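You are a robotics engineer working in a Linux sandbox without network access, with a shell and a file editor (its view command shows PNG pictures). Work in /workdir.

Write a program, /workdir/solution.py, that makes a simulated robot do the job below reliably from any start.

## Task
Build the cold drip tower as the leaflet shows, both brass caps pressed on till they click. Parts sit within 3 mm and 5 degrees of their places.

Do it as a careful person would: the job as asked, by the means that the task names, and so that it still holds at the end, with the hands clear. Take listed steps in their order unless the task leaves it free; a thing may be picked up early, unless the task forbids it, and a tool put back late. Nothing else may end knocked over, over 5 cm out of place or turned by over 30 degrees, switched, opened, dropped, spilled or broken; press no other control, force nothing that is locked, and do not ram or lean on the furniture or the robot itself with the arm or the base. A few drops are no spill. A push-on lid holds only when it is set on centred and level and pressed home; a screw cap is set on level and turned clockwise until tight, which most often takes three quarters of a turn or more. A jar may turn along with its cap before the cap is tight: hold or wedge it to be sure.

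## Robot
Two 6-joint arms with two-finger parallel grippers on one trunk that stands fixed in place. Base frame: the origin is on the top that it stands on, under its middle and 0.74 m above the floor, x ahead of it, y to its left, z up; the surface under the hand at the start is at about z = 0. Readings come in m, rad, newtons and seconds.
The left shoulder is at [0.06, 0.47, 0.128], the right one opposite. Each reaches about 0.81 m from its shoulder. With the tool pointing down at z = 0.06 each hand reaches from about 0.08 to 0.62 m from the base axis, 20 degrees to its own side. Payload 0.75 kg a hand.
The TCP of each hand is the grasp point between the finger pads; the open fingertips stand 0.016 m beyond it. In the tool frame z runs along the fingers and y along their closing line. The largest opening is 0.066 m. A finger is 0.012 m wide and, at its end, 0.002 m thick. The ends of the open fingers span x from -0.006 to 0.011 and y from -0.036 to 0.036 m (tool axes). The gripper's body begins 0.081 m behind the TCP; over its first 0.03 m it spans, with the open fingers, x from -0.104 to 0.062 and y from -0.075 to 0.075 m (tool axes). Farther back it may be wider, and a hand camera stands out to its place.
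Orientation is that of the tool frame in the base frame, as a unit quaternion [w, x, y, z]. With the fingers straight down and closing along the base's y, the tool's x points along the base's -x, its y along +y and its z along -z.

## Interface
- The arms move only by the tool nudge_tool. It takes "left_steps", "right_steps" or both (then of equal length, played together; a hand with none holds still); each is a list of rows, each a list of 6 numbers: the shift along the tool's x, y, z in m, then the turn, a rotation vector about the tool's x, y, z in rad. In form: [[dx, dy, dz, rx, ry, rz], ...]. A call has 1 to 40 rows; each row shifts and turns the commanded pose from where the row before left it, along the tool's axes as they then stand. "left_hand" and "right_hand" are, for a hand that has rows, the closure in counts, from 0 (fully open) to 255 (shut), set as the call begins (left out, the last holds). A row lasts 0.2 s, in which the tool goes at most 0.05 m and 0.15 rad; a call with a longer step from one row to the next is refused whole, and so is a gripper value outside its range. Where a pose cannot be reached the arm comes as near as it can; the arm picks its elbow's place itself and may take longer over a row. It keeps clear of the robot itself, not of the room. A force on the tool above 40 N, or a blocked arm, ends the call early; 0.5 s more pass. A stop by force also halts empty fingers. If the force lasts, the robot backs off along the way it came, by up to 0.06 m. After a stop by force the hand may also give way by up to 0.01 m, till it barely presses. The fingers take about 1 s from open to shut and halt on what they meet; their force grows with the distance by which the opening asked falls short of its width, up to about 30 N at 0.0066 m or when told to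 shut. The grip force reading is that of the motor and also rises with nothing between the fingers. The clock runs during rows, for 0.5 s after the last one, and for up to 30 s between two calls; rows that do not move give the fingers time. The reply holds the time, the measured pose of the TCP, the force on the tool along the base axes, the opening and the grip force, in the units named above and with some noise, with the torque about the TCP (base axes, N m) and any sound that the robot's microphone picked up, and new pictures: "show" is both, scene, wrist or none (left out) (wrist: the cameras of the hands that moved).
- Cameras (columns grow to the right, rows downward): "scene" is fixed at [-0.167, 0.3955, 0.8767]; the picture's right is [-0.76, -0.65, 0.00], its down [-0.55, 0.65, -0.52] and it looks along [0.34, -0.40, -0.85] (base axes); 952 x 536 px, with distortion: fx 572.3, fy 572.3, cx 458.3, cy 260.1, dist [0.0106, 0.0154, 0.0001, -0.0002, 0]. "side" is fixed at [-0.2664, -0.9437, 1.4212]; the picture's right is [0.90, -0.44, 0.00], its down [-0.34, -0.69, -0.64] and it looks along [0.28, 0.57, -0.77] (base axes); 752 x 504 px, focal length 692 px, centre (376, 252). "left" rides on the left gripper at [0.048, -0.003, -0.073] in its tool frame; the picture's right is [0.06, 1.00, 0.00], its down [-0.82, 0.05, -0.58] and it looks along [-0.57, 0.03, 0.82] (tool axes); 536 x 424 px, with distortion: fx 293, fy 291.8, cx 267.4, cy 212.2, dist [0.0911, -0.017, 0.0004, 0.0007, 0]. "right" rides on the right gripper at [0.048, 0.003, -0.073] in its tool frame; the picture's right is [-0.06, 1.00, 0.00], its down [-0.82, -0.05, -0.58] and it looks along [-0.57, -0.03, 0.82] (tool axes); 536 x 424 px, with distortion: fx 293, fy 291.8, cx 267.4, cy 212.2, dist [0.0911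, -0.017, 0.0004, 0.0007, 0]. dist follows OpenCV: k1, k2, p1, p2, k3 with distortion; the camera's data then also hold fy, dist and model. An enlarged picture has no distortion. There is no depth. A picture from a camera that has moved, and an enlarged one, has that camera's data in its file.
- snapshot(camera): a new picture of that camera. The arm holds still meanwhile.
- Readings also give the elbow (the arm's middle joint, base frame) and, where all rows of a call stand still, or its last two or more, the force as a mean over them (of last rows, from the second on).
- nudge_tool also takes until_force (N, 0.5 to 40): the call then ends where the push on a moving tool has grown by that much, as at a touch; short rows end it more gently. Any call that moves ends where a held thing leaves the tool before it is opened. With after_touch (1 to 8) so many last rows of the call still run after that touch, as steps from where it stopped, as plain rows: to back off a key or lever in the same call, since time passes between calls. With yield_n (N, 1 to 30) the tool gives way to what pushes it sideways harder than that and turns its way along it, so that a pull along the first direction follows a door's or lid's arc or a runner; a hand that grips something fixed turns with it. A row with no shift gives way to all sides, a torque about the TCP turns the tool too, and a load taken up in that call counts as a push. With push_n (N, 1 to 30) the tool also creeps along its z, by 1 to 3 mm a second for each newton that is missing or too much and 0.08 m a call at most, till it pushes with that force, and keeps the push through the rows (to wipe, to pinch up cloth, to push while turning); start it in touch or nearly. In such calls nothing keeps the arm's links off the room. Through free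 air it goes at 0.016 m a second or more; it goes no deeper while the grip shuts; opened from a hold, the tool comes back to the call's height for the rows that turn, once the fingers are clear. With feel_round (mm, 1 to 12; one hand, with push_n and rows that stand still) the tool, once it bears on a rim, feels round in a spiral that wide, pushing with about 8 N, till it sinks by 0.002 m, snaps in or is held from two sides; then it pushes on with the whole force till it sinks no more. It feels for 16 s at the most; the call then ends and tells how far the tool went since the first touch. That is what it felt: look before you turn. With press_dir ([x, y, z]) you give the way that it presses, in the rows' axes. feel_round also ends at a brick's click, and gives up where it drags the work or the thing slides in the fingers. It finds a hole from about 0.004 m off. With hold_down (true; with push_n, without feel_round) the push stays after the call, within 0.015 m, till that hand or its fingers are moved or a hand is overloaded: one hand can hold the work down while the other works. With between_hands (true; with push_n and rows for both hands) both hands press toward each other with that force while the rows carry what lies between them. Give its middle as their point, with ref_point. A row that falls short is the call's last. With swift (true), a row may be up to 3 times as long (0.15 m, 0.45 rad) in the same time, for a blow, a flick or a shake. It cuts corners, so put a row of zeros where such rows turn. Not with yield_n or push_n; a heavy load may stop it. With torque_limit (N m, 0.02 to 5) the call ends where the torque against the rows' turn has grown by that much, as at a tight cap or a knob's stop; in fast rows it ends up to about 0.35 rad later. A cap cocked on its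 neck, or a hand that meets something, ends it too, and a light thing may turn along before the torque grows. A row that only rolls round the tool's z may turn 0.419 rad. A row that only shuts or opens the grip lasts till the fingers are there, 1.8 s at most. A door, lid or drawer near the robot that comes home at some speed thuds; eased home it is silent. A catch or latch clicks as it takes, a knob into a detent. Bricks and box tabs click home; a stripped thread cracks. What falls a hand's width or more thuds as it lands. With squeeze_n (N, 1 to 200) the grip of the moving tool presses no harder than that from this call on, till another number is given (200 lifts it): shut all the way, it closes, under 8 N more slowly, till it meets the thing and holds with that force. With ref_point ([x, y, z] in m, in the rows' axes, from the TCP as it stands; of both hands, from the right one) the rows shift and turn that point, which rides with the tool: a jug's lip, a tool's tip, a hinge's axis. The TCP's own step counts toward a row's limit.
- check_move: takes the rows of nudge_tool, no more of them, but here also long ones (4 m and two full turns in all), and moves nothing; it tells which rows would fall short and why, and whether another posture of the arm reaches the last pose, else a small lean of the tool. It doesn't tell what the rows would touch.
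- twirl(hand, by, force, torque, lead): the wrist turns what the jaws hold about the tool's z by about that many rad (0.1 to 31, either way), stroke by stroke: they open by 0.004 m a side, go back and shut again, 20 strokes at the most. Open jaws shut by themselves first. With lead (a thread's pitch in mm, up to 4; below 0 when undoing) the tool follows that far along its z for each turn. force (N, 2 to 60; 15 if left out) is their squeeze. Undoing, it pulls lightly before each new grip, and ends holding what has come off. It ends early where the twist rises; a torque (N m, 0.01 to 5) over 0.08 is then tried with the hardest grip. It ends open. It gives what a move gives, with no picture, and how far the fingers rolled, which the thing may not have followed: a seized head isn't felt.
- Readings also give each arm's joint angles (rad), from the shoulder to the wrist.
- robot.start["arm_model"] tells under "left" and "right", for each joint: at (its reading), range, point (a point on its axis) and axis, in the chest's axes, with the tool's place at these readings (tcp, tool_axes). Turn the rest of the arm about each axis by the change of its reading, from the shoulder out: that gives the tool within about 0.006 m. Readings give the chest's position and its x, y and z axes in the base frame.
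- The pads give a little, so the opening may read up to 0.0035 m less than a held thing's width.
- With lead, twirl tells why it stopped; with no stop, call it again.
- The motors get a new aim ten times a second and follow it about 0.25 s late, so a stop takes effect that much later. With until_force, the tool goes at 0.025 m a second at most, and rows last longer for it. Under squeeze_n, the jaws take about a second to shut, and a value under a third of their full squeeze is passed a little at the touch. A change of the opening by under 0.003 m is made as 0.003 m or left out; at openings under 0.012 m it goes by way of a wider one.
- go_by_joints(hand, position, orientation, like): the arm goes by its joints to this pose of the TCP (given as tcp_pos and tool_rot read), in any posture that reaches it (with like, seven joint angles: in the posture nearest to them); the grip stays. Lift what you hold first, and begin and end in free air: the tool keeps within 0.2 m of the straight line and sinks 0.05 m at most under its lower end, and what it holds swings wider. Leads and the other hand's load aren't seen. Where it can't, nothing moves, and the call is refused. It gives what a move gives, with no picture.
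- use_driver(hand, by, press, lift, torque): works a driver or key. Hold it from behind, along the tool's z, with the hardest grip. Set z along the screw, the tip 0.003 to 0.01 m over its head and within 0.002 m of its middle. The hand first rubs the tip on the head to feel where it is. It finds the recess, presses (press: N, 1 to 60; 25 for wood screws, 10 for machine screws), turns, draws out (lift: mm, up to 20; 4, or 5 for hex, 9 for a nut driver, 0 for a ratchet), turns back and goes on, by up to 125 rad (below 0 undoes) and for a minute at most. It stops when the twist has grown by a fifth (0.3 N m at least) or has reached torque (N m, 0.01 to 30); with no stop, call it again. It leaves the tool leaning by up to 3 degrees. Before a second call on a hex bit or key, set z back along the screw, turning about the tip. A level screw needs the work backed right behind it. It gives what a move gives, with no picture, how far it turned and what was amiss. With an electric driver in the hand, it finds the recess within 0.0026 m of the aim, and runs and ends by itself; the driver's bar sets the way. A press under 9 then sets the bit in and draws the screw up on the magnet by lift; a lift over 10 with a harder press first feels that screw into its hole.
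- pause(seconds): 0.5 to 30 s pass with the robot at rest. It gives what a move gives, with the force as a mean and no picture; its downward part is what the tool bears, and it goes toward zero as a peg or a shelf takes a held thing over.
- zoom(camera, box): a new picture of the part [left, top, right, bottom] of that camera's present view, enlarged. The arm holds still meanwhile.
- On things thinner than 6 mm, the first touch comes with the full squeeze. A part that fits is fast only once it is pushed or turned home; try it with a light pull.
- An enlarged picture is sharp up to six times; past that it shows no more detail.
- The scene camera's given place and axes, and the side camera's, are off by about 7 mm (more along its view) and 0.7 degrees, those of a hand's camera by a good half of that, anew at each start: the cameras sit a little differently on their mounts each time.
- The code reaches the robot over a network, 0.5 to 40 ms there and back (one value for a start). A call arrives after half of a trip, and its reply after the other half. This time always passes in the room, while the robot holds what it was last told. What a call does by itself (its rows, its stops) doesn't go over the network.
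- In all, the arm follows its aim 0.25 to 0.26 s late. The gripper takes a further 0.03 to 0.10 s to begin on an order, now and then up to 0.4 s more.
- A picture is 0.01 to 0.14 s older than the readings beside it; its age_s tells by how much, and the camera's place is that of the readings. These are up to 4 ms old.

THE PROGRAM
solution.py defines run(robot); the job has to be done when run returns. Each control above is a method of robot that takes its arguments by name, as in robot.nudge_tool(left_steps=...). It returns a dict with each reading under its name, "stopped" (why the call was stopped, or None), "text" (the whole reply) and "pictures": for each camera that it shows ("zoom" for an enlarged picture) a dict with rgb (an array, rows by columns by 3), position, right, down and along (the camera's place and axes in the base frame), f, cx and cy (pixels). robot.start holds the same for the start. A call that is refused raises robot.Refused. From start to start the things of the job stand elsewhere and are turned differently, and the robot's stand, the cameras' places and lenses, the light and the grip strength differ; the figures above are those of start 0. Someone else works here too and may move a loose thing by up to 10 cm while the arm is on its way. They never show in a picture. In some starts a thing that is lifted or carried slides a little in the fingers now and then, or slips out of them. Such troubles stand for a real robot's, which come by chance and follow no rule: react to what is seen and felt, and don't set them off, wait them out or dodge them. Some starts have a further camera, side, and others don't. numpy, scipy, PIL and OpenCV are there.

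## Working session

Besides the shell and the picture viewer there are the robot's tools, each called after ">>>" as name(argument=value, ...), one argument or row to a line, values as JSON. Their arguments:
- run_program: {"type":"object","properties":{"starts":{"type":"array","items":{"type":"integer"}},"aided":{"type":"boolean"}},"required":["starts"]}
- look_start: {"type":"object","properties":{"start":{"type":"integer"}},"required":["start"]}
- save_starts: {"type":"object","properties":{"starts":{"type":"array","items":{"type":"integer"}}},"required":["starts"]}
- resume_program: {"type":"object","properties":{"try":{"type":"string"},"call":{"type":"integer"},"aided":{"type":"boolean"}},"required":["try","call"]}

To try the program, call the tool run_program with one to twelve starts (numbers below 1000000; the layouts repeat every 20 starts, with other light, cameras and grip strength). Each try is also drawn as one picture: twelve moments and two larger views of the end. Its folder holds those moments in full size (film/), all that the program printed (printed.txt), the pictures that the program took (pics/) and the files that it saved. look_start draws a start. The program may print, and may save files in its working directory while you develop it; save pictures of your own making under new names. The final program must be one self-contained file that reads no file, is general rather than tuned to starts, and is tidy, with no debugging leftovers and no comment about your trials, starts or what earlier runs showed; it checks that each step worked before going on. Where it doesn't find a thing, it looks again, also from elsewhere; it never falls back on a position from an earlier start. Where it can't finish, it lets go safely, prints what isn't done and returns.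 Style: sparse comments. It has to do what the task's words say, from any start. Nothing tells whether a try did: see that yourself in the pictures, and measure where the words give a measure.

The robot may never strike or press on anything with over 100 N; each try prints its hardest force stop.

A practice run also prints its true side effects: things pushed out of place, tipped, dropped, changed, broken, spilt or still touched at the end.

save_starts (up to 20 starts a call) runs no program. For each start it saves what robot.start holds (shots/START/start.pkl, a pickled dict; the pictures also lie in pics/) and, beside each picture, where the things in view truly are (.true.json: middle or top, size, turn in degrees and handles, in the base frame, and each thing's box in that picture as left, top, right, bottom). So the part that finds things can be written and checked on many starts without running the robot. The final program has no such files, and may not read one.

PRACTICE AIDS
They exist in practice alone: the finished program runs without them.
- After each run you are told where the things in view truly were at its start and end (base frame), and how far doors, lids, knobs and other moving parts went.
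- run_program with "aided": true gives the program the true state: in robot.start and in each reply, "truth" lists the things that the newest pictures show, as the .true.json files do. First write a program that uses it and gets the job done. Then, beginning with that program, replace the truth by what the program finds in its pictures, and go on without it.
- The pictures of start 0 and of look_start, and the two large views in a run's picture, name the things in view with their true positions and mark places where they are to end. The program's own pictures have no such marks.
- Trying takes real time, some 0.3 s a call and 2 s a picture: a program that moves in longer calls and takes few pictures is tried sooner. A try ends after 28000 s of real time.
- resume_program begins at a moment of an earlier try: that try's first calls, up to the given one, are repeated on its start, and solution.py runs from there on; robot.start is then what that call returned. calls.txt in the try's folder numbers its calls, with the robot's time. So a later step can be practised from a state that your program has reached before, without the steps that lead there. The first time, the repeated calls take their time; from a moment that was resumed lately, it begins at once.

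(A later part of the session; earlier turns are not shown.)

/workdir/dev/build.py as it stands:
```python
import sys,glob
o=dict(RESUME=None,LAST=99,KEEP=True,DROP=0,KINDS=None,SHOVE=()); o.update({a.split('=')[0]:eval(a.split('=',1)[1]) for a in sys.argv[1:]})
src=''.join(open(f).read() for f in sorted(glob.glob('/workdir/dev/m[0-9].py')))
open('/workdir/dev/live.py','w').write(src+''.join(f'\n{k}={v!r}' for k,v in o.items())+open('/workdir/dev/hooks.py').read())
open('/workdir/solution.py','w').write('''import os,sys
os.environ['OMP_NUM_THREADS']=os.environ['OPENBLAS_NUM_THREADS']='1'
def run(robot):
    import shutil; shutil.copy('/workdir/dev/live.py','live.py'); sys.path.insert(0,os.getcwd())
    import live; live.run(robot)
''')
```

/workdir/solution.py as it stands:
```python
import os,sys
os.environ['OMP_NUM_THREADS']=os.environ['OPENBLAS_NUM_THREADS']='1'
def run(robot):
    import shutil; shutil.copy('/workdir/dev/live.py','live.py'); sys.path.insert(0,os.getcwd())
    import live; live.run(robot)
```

View /workdir/v/a.png

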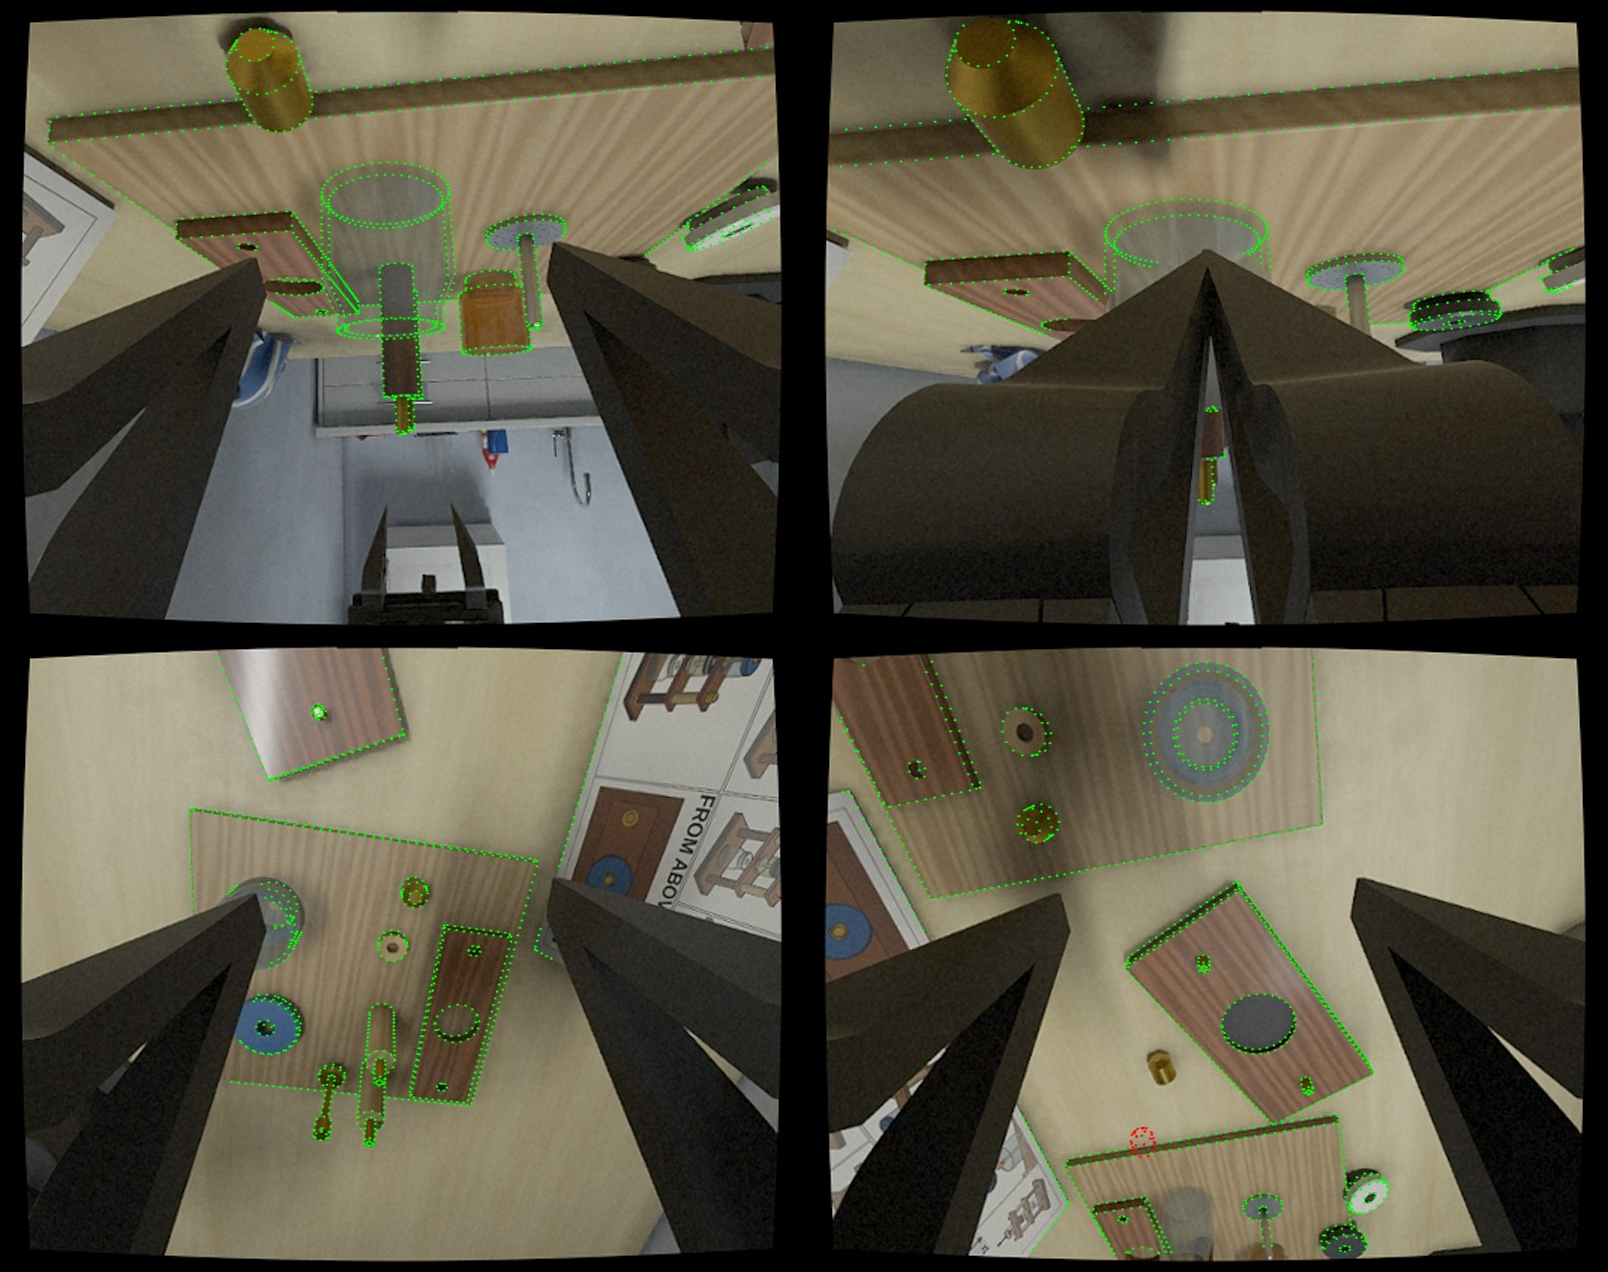

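```bash
cd /workdir/dev; mkdir -p bak4; cp m[1-7].py bak4/; python3 build.py; df -h /workdir | tail -1; du -sh /workdir/runs
```

```text
/dev/vda        252G   16G   66G  19% /
14G	/workdir/runs
```

>>> run_program(
  starts=[102,103,104,105,106,107,108,109,110,111,112,113],
)

```text
start 102: the program ran to its end; ended at 690 s after 444 calls; force stops 0; side effects: none; picture: runs/032_start102/film.png
truly, at the start (base frame, m): drip tower base middle [0.234, -0.057, 0.017], turned 147.0 degrees; long dark post middle [0.368, 0.28, 0.064], turned -90.0 degrees; short pale post middle [0.368, -0.36, 0.057], turned -90.0 degrees; wooden deck middle [0.436, 0.215, 0.015], turned -90.0 degrees; long dark post middle [0.368, 0.22, 0.064], turned -90.0 degrees; short pale post middle [0.368, -0.42, 0.057], turned -90.0 degrees; wooden deck middle [0.436, -0.355, 0.015], turned -90.0 degrees; glass carafe middle [0.363, 0.12, 0.04], turned -90.0 degrees; white carafe lid middle [0.229, 0.103, 0.017], turned 13.0 degrees; amber coffee chamber middle [0.258, 0.371, 0.024], turned -4.0 degrees; filter plunger middle [0.293, 0.195, 0.037], turned -90.0 degrees; black chamber lid middle [0.144, 0.214, 0.007], turned 154.0 degrees; blue water glass middle [0.147, -0.211, 0.03], turned -31.0 degrees; drip needle middle [0.384, -0.21, 0.051], turned -134.0 degrees; blue lid middle [0.302, -0.444, 0.017], turned 1.0 degrees; brass cap middle [0.381, 0.04, 0.01], turned 7.0 degrees
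truly, at the end (base frame, m): drip tower base middle [0.234, -0.057, 0.017], turned 147.0 degrees; long dark post middle [0.174, -0.018, 0.074], turned 173.0 degrees; short pale post middle [0.173, -0.018, 0.161], turned 22.0 degrees; wooden deck middle [0.234, -0.058, 0.109], turned -33.0 degrees; long dark post middle [0.294, -0.096, 0.074], turned -138.0 degrees; short pale post middle [0.295, -0.097, 0.161], turned -45.0 degrees; wooden deck middle [0.234, -0.057, 0.189], turned -33.0 degrees; glass carafe middle [0.234, -0.057, 0.044], turned -137.0 degrees; white carafe lid middle [0.233, -0.057, 0.075], turned 6.0 degrees; amber coffee chamber middle [0.234, -0.057, 0.129], turned 130.0 degrees; filter plunger middle [0.233, -0.057, 0.145], turned -158.0 degrees; black chamber lid middle [0.234, -0.058, 0.157], turned -158.0 degrees; blue water glass middle [0.234, -0.056, 0.212], turned -50.0 degrees; drip needle middle [0.233, -0.057, 0.219], turned -93.0 degrees; blue lid middle [0.234, -0.056, 0.243], turned 140.0 degrees; brass cap middle [0.295, -0.097, 0.205], turned 30.0 degrees
The tower is built and both caps have clicked.

start 103: the program ran to its end; ended at 857 s after 537 calls; force stops 0; side effects: none; picture: runs/032_start103/film.png
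truly, at the start (base frame, m): drip tower base middle [0.338, -0.024, 0.017], turned -44.0 degrees; long dark post middle [0.368, 0.33, 0.064], turned -90.0 degrees; short pale post middle [0.368, -0.31, 0.057], turned -90.0 degrees; wooden deck middle [0.436, 0.265, 0.015], turned -90.0 degrees; long dark post middle [0.368, 0.27, 0.064], turned -90.0 degrees; short pale post middle [0.368, -0.37, 0.057], turned -90.0 degrees; wooden deck middle [0.474, -0.383, 0.014], turned -60.0 degrees; glass carafe middle [0.337, 0.146, 0.04], turned 26.0 degrees; white carafe lid middle [0.253, 0.17, 0.017], turned -90.0 degrees; amber coffee chamber middle [0.303, 0.43, 0.024], turned 1.0 degrees; filter plunger middle [0.293, 0.245, 0.037], turned -90.0 degrees; black chamber lid middle [0.182, 0.236, 0.009], turned -118.0 degrees; blue water glass middle [0.163, -0.144, 0.03], turned 116.0 degrees; drip needle middle [0.261, -0.411, 0.041], turned -54.0 degrees; blue lid middle [0.296, -0.224, 0.017], turned -118.0 degrees; brass cap middle [0.436, 0.142, 0.021], turned -90.0 degrees
truly, at the end (base frame, m): drip tower base middle [0.338, -0.024, 0.017], turned -44.0 degrees; long dark post middle [0.39, -0.073, 0.074], turned -103.0 degrees; short pale post middle [0.39, -0.073, 0.161], turned -76.0 degrees; wooden deck middle [0.338, -0.023, 0.189], turned -44.0 degrees; long dark post middle [0.287, 0.027, 0.074], turned -117.0 degrees; short pale post middle [0.287, 0.027, 0.161], turned -28.0 degrees; wooden deck middle [0.339, -0.024, 0.109], turned 136.0 degrees; glass carafe middle [0.338, -0.025, 0.044], turned 13.0 degrees; white carafe lid middle [0.338, -0.025, 0.075], turned -118.0 degrees; amber coffee chamber middle [0.339, -0.023, 0.129], turned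 141.0 degrees; filter plunger middle [0.339, -0.023, 0.145], turned -70.0 degrees; black chamber lid middle [0.339, -0.024, 0.157], turned -4.0 degrees; blue water glass middle [0.338, -0.023, 0.212], turned 61.0 degrees; drip needle middle [0.339, -0.024, 0.219], turned 74.0 degrees; blue lid middle [0.339, -0.024, 0.243], turned -67.0 degrees; brass cap middle [0.39, -0.073, 0.205], turned 133.0 degrees
cap: the move was cut short: stopped in row 6 (left hand): the held thing left the tool; the commanded pose is now the measured one
The tower is built and both caps have clicked.

start 104: the program ran to its end; ended at 728 s after 484 calls; force stops 0; side effects: none; picture: runs/032_start104/film.png
truly, at the start (base frame, m): drip tower base middle [0.266, 0.039, 0.017], turned 141.0 degrees; long dark post middle [0.368, 0.38, 0.064], turned -90.0 degrees; short pale post middle [0.368, -0.26, 0.057], turned -90.0 degrees; wooden deck middle [0.436, 0.315, 0.015], turned -90.0 degrees; long dark post middle [0.368, 0.32, 0.064], turned -90.0 degrees; short pale post middle [0.368, -0.32, 0.057], turned -90.0 degrees; wooden deck middle [0.436, -0.255, 0.015], turned -90.0 degrees; glass carafe middle [0.365, 0.198, 0.04], turned -90.0 degrees; white carafe lid middle [0.141, 0.263, 0.007], turned 105.0 degrees; amber coffee chamber middle [0.267, 0.481, 0.024], turned 174.0 degrees; filter plunger middle [0.297, 0.34, 0.037], turned 67.0 degrees; black chamber lid middle [0.224, 0.276, 0.017], turned -117.0 degrees; blue water glass middle [0.268, -0.126, 0.04], turned 170.0 degrees; drip needle middle [0.316, -0.19, 0.051], turned 104.0 degrees; blue lid middle [0.293, -0.278, 0.017], turned -7.0 degrees; brass cap middle [0.305, 0.232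, 0.021], turned 73.0 degrees
truly, at the end (base frame, m): drip tower base middle [0.266, 0.039, 0.017], turned 141.0 degrees; long dark post middle [0.322, -0.007, 0.074], turned -133.0 degrees; short pale post middle [0.322, -0.007, 0.161], turned -70.0 degrees; wooden deck middle [0.266, 0.039, 0.189], turned -39.0 degrees; long dark post middle [0.211, 0.084, 0.074], turned -144.0 degrees; short pale post middle [0.21, 0.084, 0.161], turned 29.0 degrees; wooden deck middle [0.267, 0.039, 0.109], turned 141.0 degrees; glass carafe middle [0.267, 0.038, 0.044], turned -109.0 degrees; white carafe lid middle [0.267, 0.038, 0.075], turned 176.0 degrees; amber coffee chamber middle [0.267, 0.039, 0.129], turned -19.0 degrees; filter plunger middle [0.267, 0.039, 0.145], turned 34.0 degrees; black chamber lid middle [0.267, 0.039, 0.157], turned -83.0 degrees; blue water glass middle [0.265, 0.039, 0.212], turned 143.0 degrees; drip needle middle [0.266, 0.039, 0.219], turned 92.0 degrees; blue lid middle [0.266, 0.039, 0.243], turned 64.0 degrees; brass cap middle [0.322, -0.007, 0.205], turned 8.0 degrees
carafe: the move was cut short: stopped in row 6 (left hand): the held thing left the tool; the commanded pose is now the measured one
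The tower is built and both caps have clicked.

start 105: the program ran to its end; ended at 673 s after 454 calls; force stops 0; side effects: none; picture: runs/032_start105/film.png
truly, at the start (base frame, m): drip tower base middle [0.305, -0.037, 0.017], turned 89.0 degrees; long dark post middle [0.368, 0.33, 0.064], turned -90.0 degrees; short pale post middle [0.368, -0.31, 0.057], turned -90.0 degrees; wooden deck middle [0.436, 0.265, 0.015], turned -90.0 degrees; long dark post middle [0.368, 0.27, 0.064], turned -90.0 degrees; short pale post middle [0.368, -0.37, 0.057], turned -90.0 degrees; wooden deck middle [0.481, -0.398, 0.011], turned 60.0 degrees; glass carafe middle [0.363, 0.17, 0.04], turned -90.0 degrees; white carafe lid middle [0.258, 0.132, 0.017], turned 47.0 degrees; amber coffee chamber middle [0.228, 0.431, 0.024], turned 0.0 degrees; filter plunger middle [0.308, 0.312, 0.037], turned -25.0 degrees; black chamber lid middle [0.183, 0.304, 0.009], turned -45.0 degrees; blue water glass middle [0.173, -0.142, 0.03], turned -64.0 degrees; drip needle middle [0.337, -0.232, 0.051], turned -11.0 degrees; blue lid middle [0.263, -0.404, 0.017], turned 134.0 degrees; brass cap middle [0.436, 0.142, 0.021], turned -90.0 degrees
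truly, at the end (base frame, m): drip tower base middle [0.305, -0.037, 0.017], turned 89.0 degrees; long dark post middle [0.306, 0.035, 0.074], turned -121.0 degrees; short pale post middle [0.306, 0.035, 0.161], turned -24.0 degrees; wooden deck middle [0.305, -0.036, 0.109], turned -91.0 degrees; long dark post middle [0.304, -0.109, 0.074], turned -145.0 degrees; short pale post middle [0.304, -0.109, 0.161], turned -53.0 degrees; wooden deck middle [0.305, -0.037, 0.189], turned 89.0 degrees; glass carafe middle [0.306, -0.038, 0.044], turned -104.0 degrees; white carafe lid middle [0.306, -0.038, 0.075], turned 23.0 degrees; amber coffee chamber middle [0.305, -0.036, 0.129], turned -154.0 degrees; filter plunger middle [0.306, -0.037, 0.145], turned -83.0 degrees; black chamber lid middle [0.306, -0.036, 0.157], turned 70.0 degrees; blue water glass middle [0.305, -0.038, 0.212], turned -78.0 degrees; drip needle middle [0.305, -0.038, 0.219], turned 42.0 degrees; blue lid middle [0.305, -0.038, 0.243], turned 71.0 degrees; brass cap middle [0.306, 0.035, 0.205], turned -137.0 degrees
The tower is built and both caps have clicked.

start 106: the program ran to its end; ended at 718 s after 471 calls; force stops 0; side effects: none; picture: runs/032_start106/film.png
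truly, at the start (base frame, m): drip tower base middle [0.256, -0.118, 0.017], turned -169.0 degrees; long dark post middle [0.368, 0.23, 0.064], turned -90.0 degrees; short pale post middle [0.368, -0.41, 0.057], turned -90.0 degrees; wooden deck middle [0.436, 0.165, 0.015], turned -90.0 degrees; long dark post middle [0.368, 0.17, 0.064], turned -90.0 degrees; short pale post middle [0.368, -0.47, 0.057], turned -90.0 degrees; wooden deck middle [0.436, -0.405, 0.015], turned -90.0 degrees; glass carafe middle [0.363, 0.07, 0.04], turned -90.0 degrees; white carafe lid middle [0.279, 0.065, 0.017], turned -45.0 degrees; amber coffee chamber middle [0.302, 0.257, 0.037], turned 23.0 degrees; filter plunger middle [0.304, 0.157, 0.037], turned 34.0 degrees; black chamber lid middle [0.182, 0.229, 0.009], turned 30.0 degrees; blue water glass middle [0.156, -0.241, 0.03], turned 61.0 degrees; drip needle middle [0.331, -0.373, 0.051], turned -93.0 degrees; blue lid middle [0.271, -0.408, 0.017], turned 83.0 degrees; brass cap middle [0.45, -0.003, 0.01], turned -4.0 degrees
truly, at the end (base frame, m): drip tower base middle [0.256, -0.118, 0.017], turned -169.0 degrees; long dark post middle [0.185, -0.131, 0.074], turned 142.0 degrees; short pale post middle [0.186, -0.13, 0.161], turned 1.0 degrees; wooden deck middle [0.256, -0.117, 0.189], turned 11.0 degrees; long dark post middle [0.326, -0.104, 0.074], turned -88.0 degrees; short pale post middle [0.326, -0.104, 0.161], turned -28.0 degrees; wooden deck middle [0.256, -0.118, 0.109], turned -169.0 degrees; glass carafe middle [0.256, -0.118, 0.044], turned -51.0 degrees; white carafe lid middle [0.256, -0.117, 0.075], turned -28.0 degrees; amber coffee chamber middle [0.257, -0.118, 0.129], turned -67.0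 degrees; filter plunger middle [0.258, -0.118, 0.145], turned 47.0 degrees; black chamber lid middle [0.257, -0.118, 0.157], turned 121.0 degrees; blue water glass middle [0.256, -0.118, 0.212], turned 13.0 degrees; drip needle middle [0.256, -0.118, 0.219], turned -67.0 degrees; blue lid middle [0.255, -0.118, 0.243], turned 35.0 degrees; brass cap middle [0.186, -0.13, 0.205], turned 125.0 degrees
The tower is built and both caps have clicked.

start 107: the program ran to its end; ended at 727 s after 475 calls; force stops 0; side effects: none; picture: runs/032_start107/film.png
truly, at the start (base frame, m): drip tower base middle [0.298, -0.017, 0.017], turned 143.0 degrees; long dark post middle [0.368, 0.33, 0.064], turned -90.0 degrees; short pale post middle [0.368, -0.31, 0.057], turned -90.0 degrees; wooden deck middle [0.427, 0.346, 0.015], turned 91.0 degrees; long dark post middle [0.368, 0.27, 0.064], turned -90.0 degrees; short pale post middle [0.368, -0.37, 0.057], turned -90.0 degrees; wooden deck middle [0.436, -0.305, 0.015], turned -90.0 degrees; glass carafe middle [0.325, 0.155, 0.04], turned 25.0 degrees; white carafe lid middle [0.234, 0.179, 0.017], turned 115.0 degrees; amber coffee chamber middle [0.293, 0.325, 0.037], turned -90.0 degrees; filter plunger middle [0.31, 0.259, 0.037], turned 57.0 degrees; black chamber lid middle [0.204, 0.311, 0.017], turned 116.0 degrees; blue water glass middle [0.271, -0.197, 0.04], turned 139.0 degrees; drip needle middle [0.397, -0.158, 0.051], turned 27.0 degrees; blue lid middle [0.286, -0.379, 0.017], turned 11.0 degrees; brass cap middle [0.436, 0.142, 0.021], turned -90.0 degrees
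truly, at the end (base frame, m): drip tower base middle [0.298, -0.017, 0.017], turned 143.0 degrees; long dark post middle [0.355, -0.06, 0.074], turned -120.0 degrees; short pale post middle [0.356, -0.061, 0.161], turned -42.0 degrees; wooden deck middle [0.299, -0.018, 0.189], turned 143.0 degrees; long dark post middle [0.24, 0.026, 0.074], turned -106.0 degrees; short pale post middle [0.24, 0.026, 0.161], turned -27.0 degrees; wooden deck middle [0.297, -0.017, 0.109], turned 143.0 degrees; glass carafe middle [0.298, -0.017, 0.044], turned 8.0 degrees; white carafe lid middle [0.299, -0.017, 0.075], turned 127.0 degrees; amber coffee chamber middle [0.297, -0.018, 0.129], turned -130.0 degrees; filter plunger middle [0.298, -0.018, 0.145], turned 65.0 degrees; black chamber lid middle [0.298, -0.017, 0.157], turned -158.0 degrees; blue water glass middle [0.299, -0.018, 0.212], turned 119.0 degrees; drip needle middle [0.299, -0.018, 0.219], turned 33.0 degrees; blue lid middle [0.3, -0.019, 0.243], turned -39.0 degrees; brass cap middle [0.24, 0.026, 0.205], turned -140.0 degrees
cap: the move was cut short: stopped in row 7 (left hand): the held thing left the tool; the commanded pose is now the measured one
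The tower is built and both caps have clicked.

start 108: the program ran to its end; ended at 664 s after 448 calls; force stops 0; side effects: none; picture: runs/032_start108/film.png
truly, at the start (base frame, m): drip tower base middle [0.249, 0.031, 0.017], turned -42.0 degrees; long dark post middle [0.318, 0.38, 0.064], turned -90.0 degrees; short pale post middle [0.318, -0.26, 0.057], turned -90.0 degrees; wooden deck middle [0.407, 0.375, 0.015], turned -107.0 degrees; long dark post middle [0.318, 0.32, 0.064], turned -90.0 degrees; short pale post middle [0.318, -0.32, 0.057], turned -90.0 degrees; wooden deck middle [0.415, -0.336, 0.014], turned -91.0 degrees; glass carafe middle [0.287, 0.222, 0.04], turned -168.0 degrees; white carafe lid middle [0.174, 0.274, 0.017], turned 59.0 degrees; amber coffee chamber middle [0.221, 0.479, 0.024], turned 1.0 degrees; filter plunger middle [0.243, 0.295, 0.037], turned -90.0 degrees; black chamber lid middle [0.101, 0.263, 0.007], turned -82.0 degrees; blue water glass middle [0.214, -0.128, 0.04], turned 31.0 degrees; drip needle middle [0.376, -0.113, 0.051], turned -55.0 degrees; blue lid middle [0.254, -0.261, 0.017], turned 75.0 degrees; brass cap middle [0.364, 0.212, 0.021], turned -95.0 degrees
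truly, at the end (base frame, m): drip tower base middle [0.249, 0.031, 0.017], turned -42.0 degrees; long dark post middle [0.302, -0.017, 0.074], turned -131.0 degrees; short pale post middle [0.195, 0.08, 0.161], turned -40.0 degrees; wooden deck middle [0.248, 0.031, 0.189], turned 138.0 degrees; long dark post middle [0.195, 0.079, 0.074], turned -157.0 degrees; short pale post middle [0.302, -0.017, 0.161], turned -60.0 degrees; wooden deck middle [0.249, 0.031, 0.109], turned -42.0 degrees; glass carafe middle [0.249, 0.031, 0.044], turned 169.0 degrees; white carafe lid middle [0.249, 0.031, 0.075], turned 112.0 degrees; amber coffee chamber middle [0.249, 0.031, 0.129], turned -159.0 degrees; filter plunger middle [0.25, 0.031, 0.145], turned -123.0 degrees; black chamber lid middle [0.25, 0.032, 0.157], turned 29.0 degrees; blue water glass middle [0.249, 0.031, 0.212], turned 9.0 degrees; drip needle middle [0.249, 0.031, 0.219], turned -77.0 degrees; blue lid middle [0.25, 0.031, 0.243], turned 51.0 degrees; brass cap middle [0.302, -0.017, 0.205], turned -71.0 degrees
The tower is built and both caps have clicked.

start 109: the program ran to its end; ended at 665 s after 457 calls; force stops 0; side effects: none; picture: runs/032_start109/film.png
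truly, at the start (base frame, m): drip tower base middle [0.255, -0.027, 0.017], turned 46.0 degrees; long dark post middle [0.368, 0.33, 0.064], turned -90.0 degrees; short pale post middle [0.366, -0.307, 0.057], turned -88.0 degrees; wooden deck middle [0.436, 0.265, 0.015], turned -90.0 degrees; long dark post middle [0.368, 0.27, 0.064], turned -90.0 degrees; short pale post middle [0.368, -0.367, 0.057], turned -88.0 degrees; wooden deck middle [0.434, -0.3, 0.015], turned -88.0 degrees; glass carafe middle [0.355, 0.134, 0.04], turned -172.0 degrees; white carafe lid middle [0.225, 0.268, 0.017], turned -36.0 degrees; amber coffee chamber middle [0.306, 0.43, 0.024], turned 175.0 degrees; filter plunger middle [0.233, 0.348, 0.037], turned 84.0 degrees; black chamber lid middle [0.146, 0.263, 0.007], turned -65.0 degrees; blue water glass middle [0.263, -0.22, 0.04], turned -88.0 degrees; drip needle middle [0.381, -0.167, 0.051], turned 175.0 degrees; blue lid middle [0.282, -0.348, 0.017], turned 167.0 degrees; brass cap middle [0.331, 0.231, 0.021], turned 46.0 degrees
truly, at the end (base frame, m): drip tower base middle [0.255, -0.027, 0.017], turned 46.0 degrees; long dark post middle [0.205, -0.079, 0.074], turned 172.0 degrees; short pale post middle [0.205, -0.079, 0.161], turned -35.0 degrees; wooden deck middle [0.256, -0.027, 0.109], turned -134.0 degrees; long dark post middle [0.305, 0.025, 0.074], turned -129.0 degrees; short pale post middle [0.305, 0.025, 0.161], turned -67.0 degrees; wooden deck middle [0.256, -0.027, 0.189], turned -134.0 degrees; glass carafe middle [0.255, -0.027, 0.044], turned 173.0 degrees; white carafe lid middle [0.255, -0.028, 0.075], turned -17.0 degrees; amber coffee chamber middle [0.255, -0.028, 0.129], turned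 -28.0 degrees; filter plunger middle [0.256, -0.027, 0.145], turned -26.0 degrees; black chamber lid middle [0.256, -0.028, 0.157], turned 34.0 degrees; blue water glass middle [0.255, -0.027, 0.212], turned -80.0 degrees; drip needle middle [0.255, -0.028, 0.219], turned 167.0 degrees; blue lid middle [0.254, -0.027, 0.243], turned -80.0 degrees; brass cap middle [0.305, 0.025, 0.205], turned -16.0 degrees
The tower is built and both caps have clicked.

start 110: the program ran to its end; ended at 721 s after 475 calls; force stops 0; side effects: none; picture: runs/032_start110/film.png
truly, at the start (base frame, m): drip tower base middle [0.307, -0.021, 0.017], turned 141.0 degrees; long dark post middle [0.368, 0.33, 0.064], turned -90.0 degrees; short pale post middle [0.368, -0.31, 0.057], turned -90.0 degrees; wooden deck middle [0.436, 0.265, 0.015], turned -90.0 degrees; long dark post middle [0.368, 0.27, 0.064], turned -90.0 degrees; short pale post middle [0.368, -0.37, 0.057], turned -90.0 degrees; wooden deck middle [0.436, -0.305, 0.015], turned -90.0 degrees; glass carafe middle [0.32, 0.131, 0.04], turned 108.0 degrees; white carafe lid middle [0.152, 0.295, 0.007], turned 146.0 degrees; amber coffee chamber middle [0.286, 0.361, 0.037], turned -4.0 degrees; filter plunger middle [0.293, 0.22, 0.037], turned 22.0 degrees; black chamber lid middle [0.233, 0.285, 0.017], turned -90.0 degrees; blue water glass middle [0.243, -0.174, 0.04], turned -178.0 degrees; drip needle middle [0.333, -0.174, 0.051], turned 92.0 degrees; blue lid middle [0.272, -0.389, 0.017], turned -143.0 degrees; brass cap middle [0.297, 0.286, 0.021], turned -118.0 degrees
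truly, at the end (base frame, m): drip tower base middle [0.307, -0.021, 0.017], turned 141.0 degrees; long dark post middle [0.363, -0.067, 0.074], turned -104.0 degrees; short pale post middle [0.362, -0.067, 0.161], turned -71.0 degrees; wooden deck middle [0.306, -0.021, 0.189], turned 141.0 degrees; long dark post middle [0.251, 0.024, 0.074], turned -112.0 degrees; short pale post middle [0.251, 0.024, 0.161], turned -25.0 degrees; wooden deck middle [0.307, -0.022, 0.109], turned 141.0 degrees; glass carafe middle [0.307, -0.021, 0.044], turned 88.0 degrees; white carafe lid middle [0.308, -0.021, 0.075], turned -120.0 degrees; amber coffee chamber middle [0.307, -0.022, 0.129], turned -34.0 degrees; filter plunger middle [0.307, -0.022, 0.145], turned -31.0 degrees; black chamber lid middle [0.307, -0.022, 0.157], turned -26.0 degrees; blue water glass middle [0.307, -0.021, 0.212], turned 138.0 degrees; drip needle middle [0.307, -0.021, 0.219], turned 76.0 degrees; blue lid middle [0.307, -0.021, 0.243], turned 152.0 degrees; brass cap middle [0.362, -0.067, 0.205], turned -40.0 degrees
deck: the deck is not where it was
The tower is built and both caps have clicked.

start 111: the program ran to its end; ended at 723 s after 496 calls; force stops 0; side effects: none; picture: runs/032_start111/film.png
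truly, at the start (base frame, m): drip tower base middle [0.265, -0.014, 0.017], turned -64.0 degrees; long dark post middle [0.361, 0.339, 0.064], turned -88.0 degrees; short pale post middle [0.368, -0.31, 0.057], turned -90.0 degrees; wooden deck middle [0.432, 0.277, 0.015], turned -88.0 degrees; long dark post middle [0.364, 0.279, 0.064], turned -88.0 degrees; short pale post middle [0.368, -0.37, 0.057], turned -90.0 degrees; wooden deck middle [0.436, -0.305, 0.015], turned -90.0 degrees; glass carafe middle [0.362, 0.179, 0.04], turned -88.0 degrees; white carafe lid middle [0.183, 0.223, 0.012], turned 179.0 degrees; amber coffee chamber middle [0.296, 0.313, 0.037], turned -89.0 degrees; filter plunger middle [0.291, 0.227, 0.037], turned -88.0 degrees; black chamber lid middle [0.211, 0.299, 0.017], turned 103.0 degrees; blue water glass middle [0.268, -0.22, 0.04], turned -90.0 degrees; drip needle middle [0.33, -0.378, 0.051], turned -173.0 degrees; blue lid middle [0.268, -0.33, 0.017], turned -90.0 degrees; brass cap middle [0.39, 0.107, 0.01], turned -1.0 degrees
truly, at the end (base frame, m): drip tower base middle [0.265, -0.014, 0.017], turned -64.0 degrees; long dark post middle [0.296, -0.079, 0.074], turned -105.0 degrees; short pale post middle [0.234, 0.05, 0.161], turned -18.0 degrees; wooden deck middle [0.265, -0.014, 0.109], turned -64.0 degrees; long dark post middle [0.234, 0.051, 0.074], turned -124.0 degrees; short pale post middle [0.296, -0.079, 0.161], turned -45.0 degrees; wooden deck middle [0.265, -0.015, 0.189], turned -65.0 degrees; glass carafe middle [0.265, -0.015, 0.044], turned -111.0 degrees; white carafe lid middle [0.265, -0.014, 0.075], turned -66.0 degrees; amber coffee chamber middle [0.264, -0.014, 0.129], turned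 -143.0 degrees; filter plunger middle [0.264, -0.014, 0.145], turned -85.0 degrees; black chamber lid middle [0.265, -0.014, 0.157], turned 163.0 degrees; blue water glass middle [0.265, -0.015, 0.212], turned -114.0 degrees; drip needle middle [0.265, -0.015, 0.219], turned -143.0 degrees; blue lid middle [0.265, -0.015, 0.243], turned -128.0 degrees; brass cap middle [0.296, -0.079, 0.205], turned -28.0 degrees
chamber: the chamber is not where it was
cap: there is no way to set down the cap
The tower is built and both caps have clicked.

start 112: the program ran to its end; ended at 690 s after 447 calls; force stops 0; side effects: none; picture: runs/032_start112/film.png
truly, at the start (base frame, m): drip tower base middle [0.285, 0.033, 0.017], turned -93.0 degrees; long dark post middle [0.368, 0.38, 0.064], turned -90.0 degrees; short pale post middle [0.368, -0.26, 0.057], turned -90.0 degrees; wooden deck middle [0.436, 0.315, 0.015], turned -90.0 degrees; long dark post middle [0.368, 0.32, 0.064], turned -90.0 degrees; short pale post middle [0.368, -0.32, 0.057], turned -90.0 degrees; wooden deck middle [0.436, -0.255, 0.015], turned -90.0 degrees; glass carafe middle [0.363, 0.22, 0.04], turned -90.0 degrees; white carafe lid middle [0.215, 0.269, 0.017], turned -179.0 degrees; amber coffee chamber middle [0.266, 0.475, 0.024], turned -180.0 degrees; filter plunger middle [0.294, 0.179, 0.037], turned 102.0 degrees; black chamber lid middle [0.233, 0.335, 0.017], turned -90.0 degrees; blue water glass middle [0.162, -0.026, 0.03], turned 179.0 degrees; drip needle middle [0.36, -0.166, 0.051], turned -171.0 degrees; blue lid middle [0.304, -0.361, 0.015], turned -149.0 degrees; brass cap middle [0.289, 0.232, 0.021], turned 169.0 degrees
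truly, at the end (base frame, m): drip tower base middle [0.285, 0.033, 0.017], turned -93.0 degrees; long dark post middle [0.282, -0.039, 0.074], turned -141.0 degrees; short pale post middle [0.281, -0.038, 0.161], turned -66.0 degrees; wooden deck middle [0.286, 0.033, 0.189], turned -93.0 degrees; long dark post middle [0.288, 0.105, 0.074], turned -117.0 degrees; short pale post middle [0.289, 0.105, 0.161], turned -75.0 degrees; wooden deck middle [0.286, 0.033, 0.109], turned 87.0 degrees; glass carafe middle [0.285, 0.032, 0.044], turned -119.0 degrees; white carafe lid middle [0.286, 0.032, 0.075], turned -145.0 degrees; amber coffee chamber middle [0.286, 0.033, 0.129], turned -8.0 degrees; filter plunger middle [0.286, 0.032, 0.145], turned 90.0 degrees; black chamber lid middle [0.286, 0.033, 0.157], turned 153.0 degrees; blue water glass middle [0.286, 0.034, 0.212], turned 166.0 degrees; drip needle middle [0.286, 0.034, 0.219], turned -118.0 degrees; blue lid middle [0.285, 0.034, 0.243], turned -9.0 degrees; brass cap middle [0.289, 0.105, 0.205], turned 144.0 degrees
The tower is built and both caps have clicked.

start 113: the program ran to its end; ended at 690 s after 456 calls; force stops 0; side effects: none; picture: runs/032_start113/film.png
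truly, at the start (base frame, m): drip tower base middle [0.26, 0.032, 0.017], turned -5.0 degrees; long dark post middle [0.368, 0.33, 0.064], turned -90.0 degrees; short pale post middle [0.368, -0.31, 0.057], turned -90.0 degrees; wooden deck middle [0.448, 0.341, 0.015], turned -91.0 degrees; long dark post middle [0.368, 0.27, 0.064], turned -90.0 degrees; short pale post middle [0.368, -0.37, 0.057], turned -90.0 degrees; wooden deck middle [0.442, -0.39, 0.015], turned 104.0 degrees; glass carafe middle [0.416, 0.189, 0.04], turned -13.0 degrees; white carafe lid middle [0.248, 0.139, 0.017], turned -59.0 degrees; amber coffee chamber middle [0.213, 0.335, 0.037], turned 55.0 degrees; filter plunger middle [0.293, 0.245, 0.037], turned -90.0 degrees; black chamber lid middle [0.139, 0.257, 0.007], turned 57.0 degrees; blue water glass middle [0.209, -0.088, 0.03], turned 124.0 degrees; drip needle middle [0.332, -0.185, 0.051], turned 91.0 degrees; blue lid middle [0.279, -0.37, 0.017], turned -104.0 degrees; brass cap middle [0.403, 0.09, 0.01], turned -127.0 degrees
truly, at the end (base frame, m): drip tower base middle [0.26, 0.032, 0.017], turned -5.0 degrees; long dark post middle [0.332, 0.025, 0.074], turned -122.0 degrees; short pale post middle [0.331, 0.025, 0.161], turned -26.0 degrees; wooden deck middle [0.26, 0.032, 0.189], turned -5.0 degrees; long dark post middle [0.189, 0.038, 0.074], turned -122.0 degrees; short pale post middle [0.189, 0.038, 0.161], turned 44.0 degrees; wooden deck middle [0.261, 0.032, 0.109], turned -5.0 degrees; glass carafe middle [0.26, 0.031, 0.044], turned -37.0 degrees; white carafe lid middle [0.26, 0.031, 0.075], turned -65.0 degrees; amber coffee chamber middle [0.261, 0.032, 0.129], turned -48.0 degrees; filter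 plunger middle [0.26, 0.033, 0.145], turned -115.0 degrees; black chamber lid middle [0.26, 0.032, 0.157], turned 149.0 degrees; blue water glass middle [0.26, 0.032, 0.212], turned 92.0 degrees; drip needle middle [0.26, 0.032, 0.219], turned 149.0 degrees; blue lid middle [0.26, 0.032, 0.243], turned 16.0 degrees; brass cap middle [0.189, 0.038, 0.205], turned 91.0 degrees
The tower is built and both caps have clicked.
```

```bash
cd /workdir; ls; wc -l dev/m[1-7].py; diff -q dev/bak4 dev | grep -v Only; ls runs | tail -15
```

```text
__pycache__
dev
pics
runs
shots
solution.py
start0
v
  147 dev/m1.py
  539 dev/m2.py
  163 dev/m3.py
  236 dev/m4.py
  199 dev/m5.py
  187 dev/m6.py
  392 dev/m7.py
 1863 total
031_start82
031_start91
031_start97
032_start102
032_start103
032_start104
032_start105
032_start106
032_start107
032_start108
032_start109
032_start110
032_start111
032_start112
032_start113
```

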